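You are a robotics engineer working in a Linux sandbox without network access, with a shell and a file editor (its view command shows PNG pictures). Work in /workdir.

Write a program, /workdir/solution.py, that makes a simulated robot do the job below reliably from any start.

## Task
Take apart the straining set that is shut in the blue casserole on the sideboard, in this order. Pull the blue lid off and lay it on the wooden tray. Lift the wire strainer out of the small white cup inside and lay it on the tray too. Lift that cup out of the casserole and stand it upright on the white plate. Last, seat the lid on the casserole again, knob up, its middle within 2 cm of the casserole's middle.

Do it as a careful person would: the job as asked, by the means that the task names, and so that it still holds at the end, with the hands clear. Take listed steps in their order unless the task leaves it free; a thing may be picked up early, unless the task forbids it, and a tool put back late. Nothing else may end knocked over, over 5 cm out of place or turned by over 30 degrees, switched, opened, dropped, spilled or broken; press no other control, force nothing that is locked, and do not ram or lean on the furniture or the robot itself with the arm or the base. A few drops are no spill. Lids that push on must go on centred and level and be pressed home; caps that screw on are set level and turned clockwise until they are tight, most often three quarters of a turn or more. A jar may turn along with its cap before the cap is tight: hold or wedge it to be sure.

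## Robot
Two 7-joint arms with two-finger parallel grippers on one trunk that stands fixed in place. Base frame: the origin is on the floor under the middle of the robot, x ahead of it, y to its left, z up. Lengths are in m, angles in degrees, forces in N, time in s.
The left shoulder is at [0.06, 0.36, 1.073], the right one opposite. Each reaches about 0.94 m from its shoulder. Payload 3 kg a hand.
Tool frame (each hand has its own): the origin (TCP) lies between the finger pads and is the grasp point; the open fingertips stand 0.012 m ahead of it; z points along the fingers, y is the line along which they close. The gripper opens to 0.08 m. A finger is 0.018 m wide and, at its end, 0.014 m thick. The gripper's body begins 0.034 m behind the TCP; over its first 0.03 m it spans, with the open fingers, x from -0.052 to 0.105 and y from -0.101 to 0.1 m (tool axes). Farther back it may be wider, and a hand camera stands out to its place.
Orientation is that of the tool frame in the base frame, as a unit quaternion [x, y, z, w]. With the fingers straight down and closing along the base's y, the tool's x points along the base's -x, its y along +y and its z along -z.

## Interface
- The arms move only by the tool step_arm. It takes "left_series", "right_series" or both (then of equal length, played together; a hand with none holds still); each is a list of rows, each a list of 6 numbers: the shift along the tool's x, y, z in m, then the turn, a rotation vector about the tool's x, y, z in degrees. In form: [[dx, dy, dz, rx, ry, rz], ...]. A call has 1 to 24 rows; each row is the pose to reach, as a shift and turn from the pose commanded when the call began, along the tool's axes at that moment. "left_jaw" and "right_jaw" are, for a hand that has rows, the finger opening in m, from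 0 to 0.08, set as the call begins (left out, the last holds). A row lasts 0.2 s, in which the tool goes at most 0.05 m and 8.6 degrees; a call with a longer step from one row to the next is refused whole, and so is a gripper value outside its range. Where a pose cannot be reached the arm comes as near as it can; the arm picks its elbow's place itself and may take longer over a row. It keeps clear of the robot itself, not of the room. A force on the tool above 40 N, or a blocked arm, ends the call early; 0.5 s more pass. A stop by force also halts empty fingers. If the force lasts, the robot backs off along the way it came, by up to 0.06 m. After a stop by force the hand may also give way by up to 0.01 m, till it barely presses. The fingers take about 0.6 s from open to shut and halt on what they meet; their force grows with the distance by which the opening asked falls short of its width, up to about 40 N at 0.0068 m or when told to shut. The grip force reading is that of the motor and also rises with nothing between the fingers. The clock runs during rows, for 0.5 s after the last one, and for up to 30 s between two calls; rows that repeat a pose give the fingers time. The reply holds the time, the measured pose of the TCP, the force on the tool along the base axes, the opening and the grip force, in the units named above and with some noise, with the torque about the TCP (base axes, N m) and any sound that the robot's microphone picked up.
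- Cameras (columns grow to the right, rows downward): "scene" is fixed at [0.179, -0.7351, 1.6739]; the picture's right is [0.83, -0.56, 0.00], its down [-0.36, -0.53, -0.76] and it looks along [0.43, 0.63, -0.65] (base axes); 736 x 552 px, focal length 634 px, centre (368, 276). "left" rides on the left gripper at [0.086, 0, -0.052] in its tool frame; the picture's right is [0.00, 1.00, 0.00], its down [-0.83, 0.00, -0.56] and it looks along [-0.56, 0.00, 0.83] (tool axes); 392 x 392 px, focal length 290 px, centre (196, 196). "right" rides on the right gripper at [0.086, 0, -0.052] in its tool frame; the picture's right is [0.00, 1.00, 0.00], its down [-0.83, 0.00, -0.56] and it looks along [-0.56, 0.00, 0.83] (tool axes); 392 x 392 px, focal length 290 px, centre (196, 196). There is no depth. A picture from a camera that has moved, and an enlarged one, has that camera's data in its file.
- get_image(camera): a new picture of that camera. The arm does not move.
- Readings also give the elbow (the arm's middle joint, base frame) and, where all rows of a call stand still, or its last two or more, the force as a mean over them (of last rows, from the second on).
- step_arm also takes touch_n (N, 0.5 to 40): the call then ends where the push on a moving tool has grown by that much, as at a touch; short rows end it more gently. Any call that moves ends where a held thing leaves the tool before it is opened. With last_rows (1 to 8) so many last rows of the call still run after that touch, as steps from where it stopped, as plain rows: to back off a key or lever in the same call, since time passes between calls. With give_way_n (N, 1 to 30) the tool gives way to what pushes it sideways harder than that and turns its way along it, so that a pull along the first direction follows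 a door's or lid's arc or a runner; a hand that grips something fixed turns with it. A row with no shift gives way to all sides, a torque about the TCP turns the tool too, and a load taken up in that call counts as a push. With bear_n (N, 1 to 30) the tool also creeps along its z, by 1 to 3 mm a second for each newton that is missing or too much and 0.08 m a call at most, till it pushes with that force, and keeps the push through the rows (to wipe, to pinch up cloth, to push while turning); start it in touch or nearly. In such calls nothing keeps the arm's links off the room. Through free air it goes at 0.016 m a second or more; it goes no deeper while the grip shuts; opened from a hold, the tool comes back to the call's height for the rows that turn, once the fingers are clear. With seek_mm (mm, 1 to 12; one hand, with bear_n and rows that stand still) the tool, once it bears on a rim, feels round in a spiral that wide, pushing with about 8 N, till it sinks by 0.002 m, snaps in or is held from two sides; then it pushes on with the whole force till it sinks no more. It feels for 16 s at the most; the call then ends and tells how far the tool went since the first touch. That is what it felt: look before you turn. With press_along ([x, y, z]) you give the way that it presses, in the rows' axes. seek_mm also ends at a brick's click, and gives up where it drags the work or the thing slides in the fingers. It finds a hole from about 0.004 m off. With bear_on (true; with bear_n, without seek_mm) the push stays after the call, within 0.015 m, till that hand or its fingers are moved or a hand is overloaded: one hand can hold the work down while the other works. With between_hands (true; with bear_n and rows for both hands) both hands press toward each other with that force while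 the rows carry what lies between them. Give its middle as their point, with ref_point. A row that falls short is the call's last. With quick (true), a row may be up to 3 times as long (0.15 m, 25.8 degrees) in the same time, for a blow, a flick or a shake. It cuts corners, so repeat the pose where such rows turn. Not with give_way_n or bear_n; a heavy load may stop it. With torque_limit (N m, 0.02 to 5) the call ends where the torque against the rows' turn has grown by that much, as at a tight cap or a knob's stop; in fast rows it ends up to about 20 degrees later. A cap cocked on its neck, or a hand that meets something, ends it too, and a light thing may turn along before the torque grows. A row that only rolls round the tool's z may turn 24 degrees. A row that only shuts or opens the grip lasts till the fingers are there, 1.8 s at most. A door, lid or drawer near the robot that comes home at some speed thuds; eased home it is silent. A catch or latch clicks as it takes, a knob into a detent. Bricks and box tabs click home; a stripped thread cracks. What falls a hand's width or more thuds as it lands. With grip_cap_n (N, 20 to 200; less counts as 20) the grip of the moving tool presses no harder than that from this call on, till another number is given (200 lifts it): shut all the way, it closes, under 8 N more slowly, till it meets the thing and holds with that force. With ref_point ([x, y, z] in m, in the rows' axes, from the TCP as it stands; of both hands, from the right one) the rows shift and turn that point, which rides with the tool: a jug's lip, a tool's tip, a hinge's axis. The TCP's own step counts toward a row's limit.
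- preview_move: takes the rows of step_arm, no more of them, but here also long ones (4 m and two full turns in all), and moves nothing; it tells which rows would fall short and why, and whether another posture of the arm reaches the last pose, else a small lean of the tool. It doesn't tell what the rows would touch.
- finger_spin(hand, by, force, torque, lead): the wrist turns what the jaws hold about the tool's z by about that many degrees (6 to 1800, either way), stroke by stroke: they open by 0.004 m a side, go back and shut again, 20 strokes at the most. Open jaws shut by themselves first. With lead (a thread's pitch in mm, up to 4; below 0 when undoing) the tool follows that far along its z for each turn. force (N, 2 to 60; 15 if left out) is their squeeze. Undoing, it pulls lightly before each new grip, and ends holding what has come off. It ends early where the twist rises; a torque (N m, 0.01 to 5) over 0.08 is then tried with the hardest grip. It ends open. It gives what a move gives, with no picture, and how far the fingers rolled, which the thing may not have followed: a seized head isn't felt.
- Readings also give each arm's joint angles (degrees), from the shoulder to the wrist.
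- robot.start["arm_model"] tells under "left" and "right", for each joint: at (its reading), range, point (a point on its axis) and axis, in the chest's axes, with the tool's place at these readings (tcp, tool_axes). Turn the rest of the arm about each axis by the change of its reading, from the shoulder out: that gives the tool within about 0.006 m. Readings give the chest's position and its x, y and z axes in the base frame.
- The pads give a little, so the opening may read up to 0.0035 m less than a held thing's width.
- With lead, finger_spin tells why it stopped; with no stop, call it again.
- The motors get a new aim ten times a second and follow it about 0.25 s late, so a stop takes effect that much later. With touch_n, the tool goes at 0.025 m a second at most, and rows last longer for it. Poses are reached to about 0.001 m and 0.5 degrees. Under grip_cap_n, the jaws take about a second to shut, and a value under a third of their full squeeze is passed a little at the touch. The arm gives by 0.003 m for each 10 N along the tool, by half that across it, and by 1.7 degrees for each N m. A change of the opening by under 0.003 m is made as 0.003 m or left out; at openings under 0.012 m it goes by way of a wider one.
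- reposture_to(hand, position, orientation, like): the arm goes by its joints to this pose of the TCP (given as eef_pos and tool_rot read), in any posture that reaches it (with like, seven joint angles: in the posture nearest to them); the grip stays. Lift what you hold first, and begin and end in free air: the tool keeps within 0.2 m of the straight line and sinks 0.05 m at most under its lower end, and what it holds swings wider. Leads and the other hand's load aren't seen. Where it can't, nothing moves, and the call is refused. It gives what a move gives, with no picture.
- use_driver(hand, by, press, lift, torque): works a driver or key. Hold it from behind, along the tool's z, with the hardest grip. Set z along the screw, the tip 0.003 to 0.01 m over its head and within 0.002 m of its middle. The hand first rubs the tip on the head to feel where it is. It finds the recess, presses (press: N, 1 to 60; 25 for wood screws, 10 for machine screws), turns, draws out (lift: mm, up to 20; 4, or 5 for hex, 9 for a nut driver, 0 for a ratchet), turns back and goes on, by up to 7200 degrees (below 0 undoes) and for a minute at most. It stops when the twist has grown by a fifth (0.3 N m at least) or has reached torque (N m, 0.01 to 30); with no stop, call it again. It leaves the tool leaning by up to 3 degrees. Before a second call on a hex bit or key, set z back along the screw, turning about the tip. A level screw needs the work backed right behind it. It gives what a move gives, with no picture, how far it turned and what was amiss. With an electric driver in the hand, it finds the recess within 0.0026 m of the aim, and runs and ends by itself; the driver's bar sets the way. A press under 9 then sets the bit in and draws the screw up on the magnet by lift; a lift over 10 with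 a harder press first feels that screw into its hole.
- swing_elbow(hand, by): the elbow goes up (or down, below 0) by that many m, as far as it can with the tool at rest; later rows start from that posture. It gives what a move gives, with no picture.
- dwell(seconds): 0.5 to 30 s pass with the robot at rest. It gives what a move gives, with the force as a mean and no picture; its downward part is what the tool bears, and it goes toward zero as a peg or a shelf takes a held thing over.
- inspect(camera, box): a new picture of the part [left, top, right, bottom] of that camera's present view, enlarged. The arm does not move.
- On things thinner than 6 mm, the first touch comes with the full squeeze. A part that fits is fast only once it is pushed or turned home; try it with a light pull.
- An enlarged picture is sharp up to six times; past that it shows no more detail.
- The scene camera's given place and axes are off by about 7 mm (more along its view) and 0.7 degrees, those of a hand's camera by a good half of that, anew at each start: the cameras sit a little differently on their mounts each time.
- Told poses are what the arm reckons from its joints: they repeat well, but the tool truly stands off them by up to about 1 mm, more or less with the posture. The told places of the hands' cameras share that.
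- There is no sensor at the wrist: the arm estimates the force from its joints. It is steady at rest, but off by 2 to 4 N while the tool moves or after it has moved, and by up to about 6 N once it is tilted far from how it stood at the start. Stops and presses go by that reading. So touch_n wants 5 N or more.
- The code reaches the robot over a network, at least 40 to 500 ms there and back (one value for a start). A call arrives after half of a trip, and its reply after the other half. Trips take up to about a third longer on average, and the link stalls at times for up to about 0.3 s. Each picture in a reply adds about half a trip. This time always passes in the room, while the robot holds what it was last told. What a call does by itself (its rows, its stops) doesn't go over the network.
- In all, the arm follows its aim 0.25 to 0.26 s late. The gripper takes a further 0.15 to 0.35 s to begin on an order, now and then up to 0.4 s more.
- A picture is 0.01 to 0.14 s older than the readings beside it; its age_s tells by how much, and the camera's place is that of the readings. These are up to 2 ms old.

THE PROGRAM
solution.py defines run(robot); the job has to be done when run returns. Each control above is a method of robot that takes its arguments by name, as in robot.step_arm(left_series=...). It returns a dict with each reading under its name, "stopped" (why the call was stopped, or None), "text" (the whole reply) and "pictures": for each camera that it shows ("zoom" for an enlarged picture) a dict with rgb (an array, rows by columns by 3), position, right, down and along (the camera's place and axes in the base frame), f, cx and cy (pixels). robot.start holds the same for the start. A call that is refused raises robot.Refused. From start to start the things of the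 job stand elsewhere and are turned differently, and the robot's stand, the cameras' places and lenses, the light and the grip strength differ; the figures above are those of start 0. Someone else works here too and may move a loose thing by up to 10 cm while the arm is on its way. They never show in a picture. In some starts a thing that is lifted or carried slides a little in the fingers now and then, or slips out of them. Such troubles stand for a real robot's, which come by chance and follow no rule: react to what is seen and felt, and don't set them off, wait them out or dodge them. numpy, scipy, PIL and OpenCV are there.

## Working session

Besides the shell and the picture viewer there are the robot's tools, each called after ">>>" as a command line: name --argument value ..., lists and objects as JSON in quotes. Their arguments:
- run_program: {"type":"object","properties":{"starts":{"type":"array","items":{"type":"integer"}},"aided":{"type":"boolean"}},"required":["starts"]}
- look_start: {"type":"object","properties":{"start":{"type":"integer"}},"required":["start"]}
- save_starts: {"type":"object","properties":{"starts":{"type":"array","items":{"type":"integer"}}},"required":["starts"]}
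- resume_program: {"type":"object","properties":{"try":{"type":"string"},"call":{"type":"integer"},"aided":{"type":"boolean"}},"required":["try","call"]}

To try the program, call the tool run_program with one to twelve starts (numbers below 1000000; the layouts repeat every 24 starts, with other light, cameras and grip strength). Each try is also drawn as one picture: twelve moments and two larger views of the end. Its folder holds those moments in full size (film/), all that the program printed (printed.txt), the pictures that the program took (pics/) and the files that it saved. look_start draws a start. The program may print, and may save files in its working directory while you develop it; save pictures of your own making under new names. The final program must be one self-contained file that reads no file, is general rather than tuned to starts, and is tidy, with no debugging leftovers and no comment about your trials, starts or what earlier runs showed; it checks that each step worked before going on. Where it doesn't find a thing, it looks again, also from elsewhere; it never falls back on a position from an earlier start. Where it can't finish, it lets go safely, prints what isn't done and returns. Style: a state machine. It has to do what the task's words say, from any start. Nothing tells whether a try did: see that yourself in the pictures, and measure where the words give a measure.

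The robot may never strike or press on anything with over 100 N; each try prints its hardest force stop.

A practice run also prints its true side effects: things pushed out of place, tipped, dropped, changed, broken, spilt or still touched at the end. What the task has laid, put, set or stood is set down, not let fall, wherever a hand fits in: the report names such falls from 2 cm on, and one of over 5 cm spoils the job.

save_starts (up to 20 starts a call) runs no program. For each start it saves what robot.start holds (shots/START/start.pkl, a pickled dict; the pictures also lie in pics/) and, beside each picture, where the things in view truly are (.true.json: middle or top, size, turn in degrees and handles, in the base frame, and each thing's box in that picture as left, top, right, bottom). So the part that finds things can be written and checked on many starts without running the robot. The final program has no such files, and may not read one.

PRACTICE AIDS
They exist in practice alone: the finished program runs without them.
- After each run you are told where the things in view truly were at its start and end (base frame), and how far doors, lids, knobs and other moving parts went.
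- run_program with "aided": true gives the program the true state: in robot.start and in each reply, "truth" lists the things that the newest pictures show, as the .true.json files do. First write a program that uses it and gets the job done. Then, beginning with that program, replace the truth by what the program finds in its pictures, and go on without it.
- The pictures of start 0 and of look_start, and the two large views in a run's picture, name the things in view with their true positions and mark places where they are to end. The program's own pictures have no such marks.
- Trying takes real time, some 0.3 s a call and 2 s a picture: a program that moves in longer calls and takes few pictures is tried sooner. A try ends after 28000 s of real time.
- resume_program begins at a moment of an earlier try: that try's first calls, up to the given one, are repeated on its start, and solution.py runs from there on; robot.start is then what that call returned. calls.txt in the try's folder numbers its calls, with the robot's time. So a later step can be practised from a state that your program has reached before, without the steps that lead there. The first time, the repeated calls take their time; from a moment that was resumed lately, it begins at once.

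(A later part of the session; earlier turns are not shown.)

View /tmp/ends026.png

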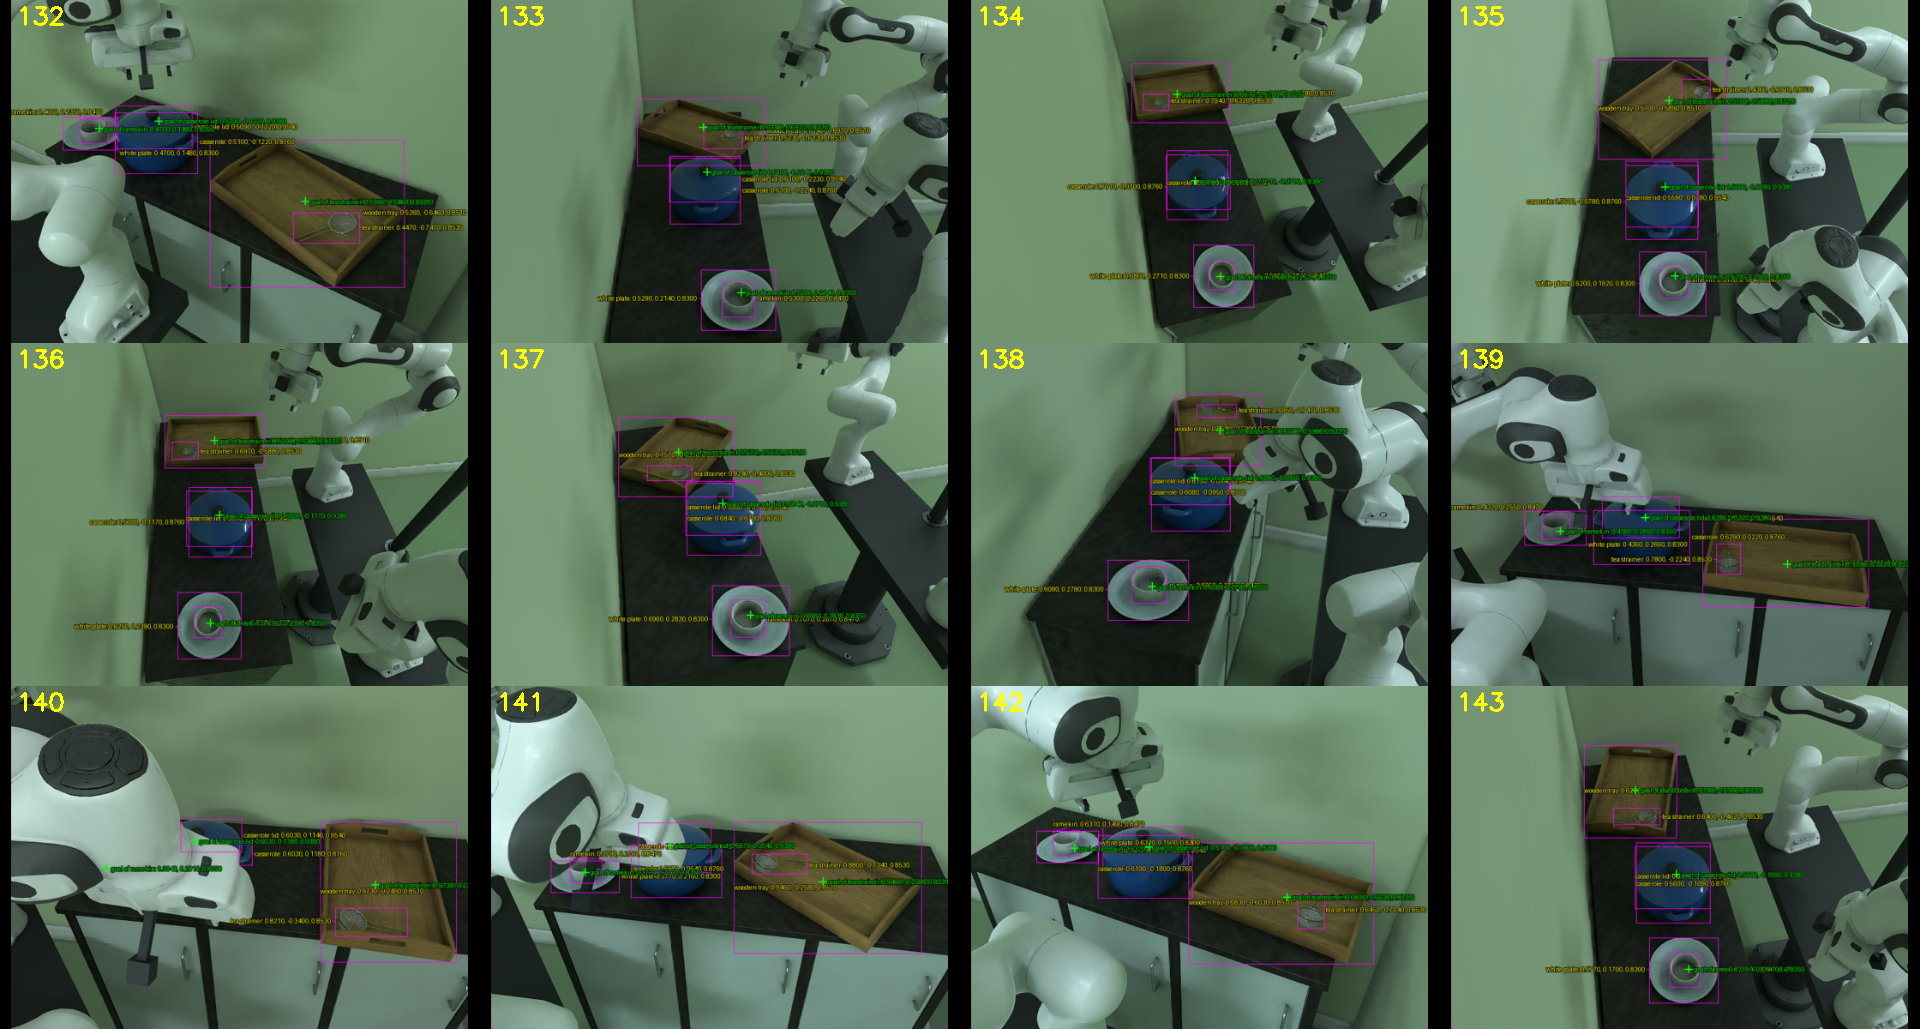

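View /workdir/runs/026_start138/film.png

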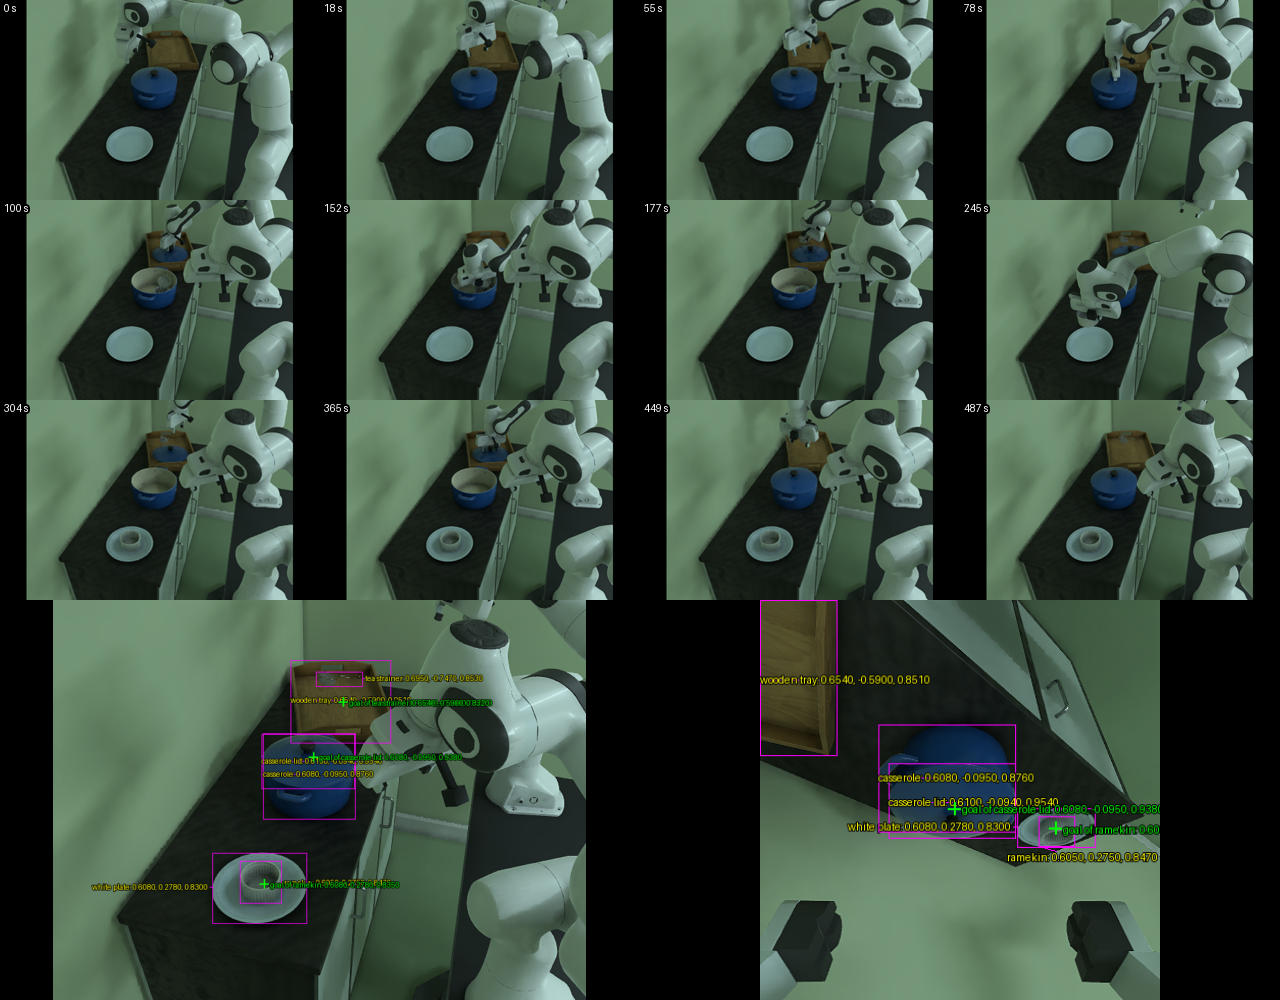

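```bash
cd /workdir && python3 - <<'E'
import cv2, numpy as np, glob
rows=[]
for s in (140,141):
    f=sorted(glob.glob(f'runs/026_start{s}/pics/*.png'))
    row=[]
    for p in (f[-8],f[-5],f[-3],f[-2]):
        im=cv2.resize(cv2.imread(p),(392,392)); cv2.putText(im,f'{s} {p.split("/")[-1]}',(4,18),0,0.6,(0,255,255),2); row.append(im)
    rows.append(np.hstack(row))
cv2.imwrite('/tmp/last140_141.png',np.vstack(rows))
E
grep -nE "open\(|truth|pickle|import (os|sys|json|time)|sleep|TODO|debug" solution.py; grep -n "print(" solution.py
```

```text
1199:        print(f"While trying to {task}: {trouble}.")
1345:            print(f"The hands are not parked: {trouble}.")
1347:            print(f"Not done: {'; '.join(step.words for step in self.todo)}."
1350:            print(f"All steps were done, but the last check was not: {self.troubles[-1]}.")
1352:            print("Done.")
```

View /tmp/last140_141.png

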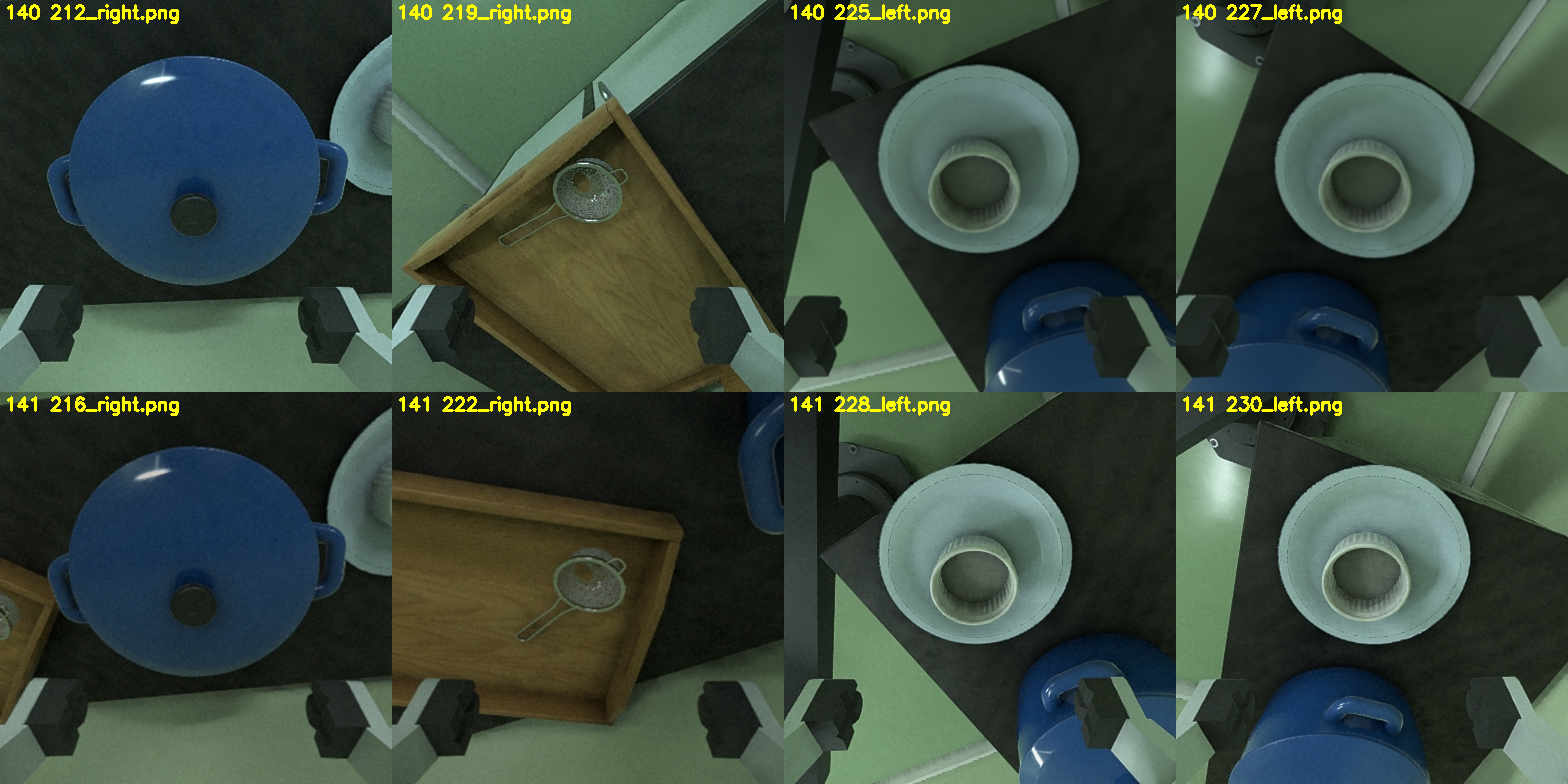

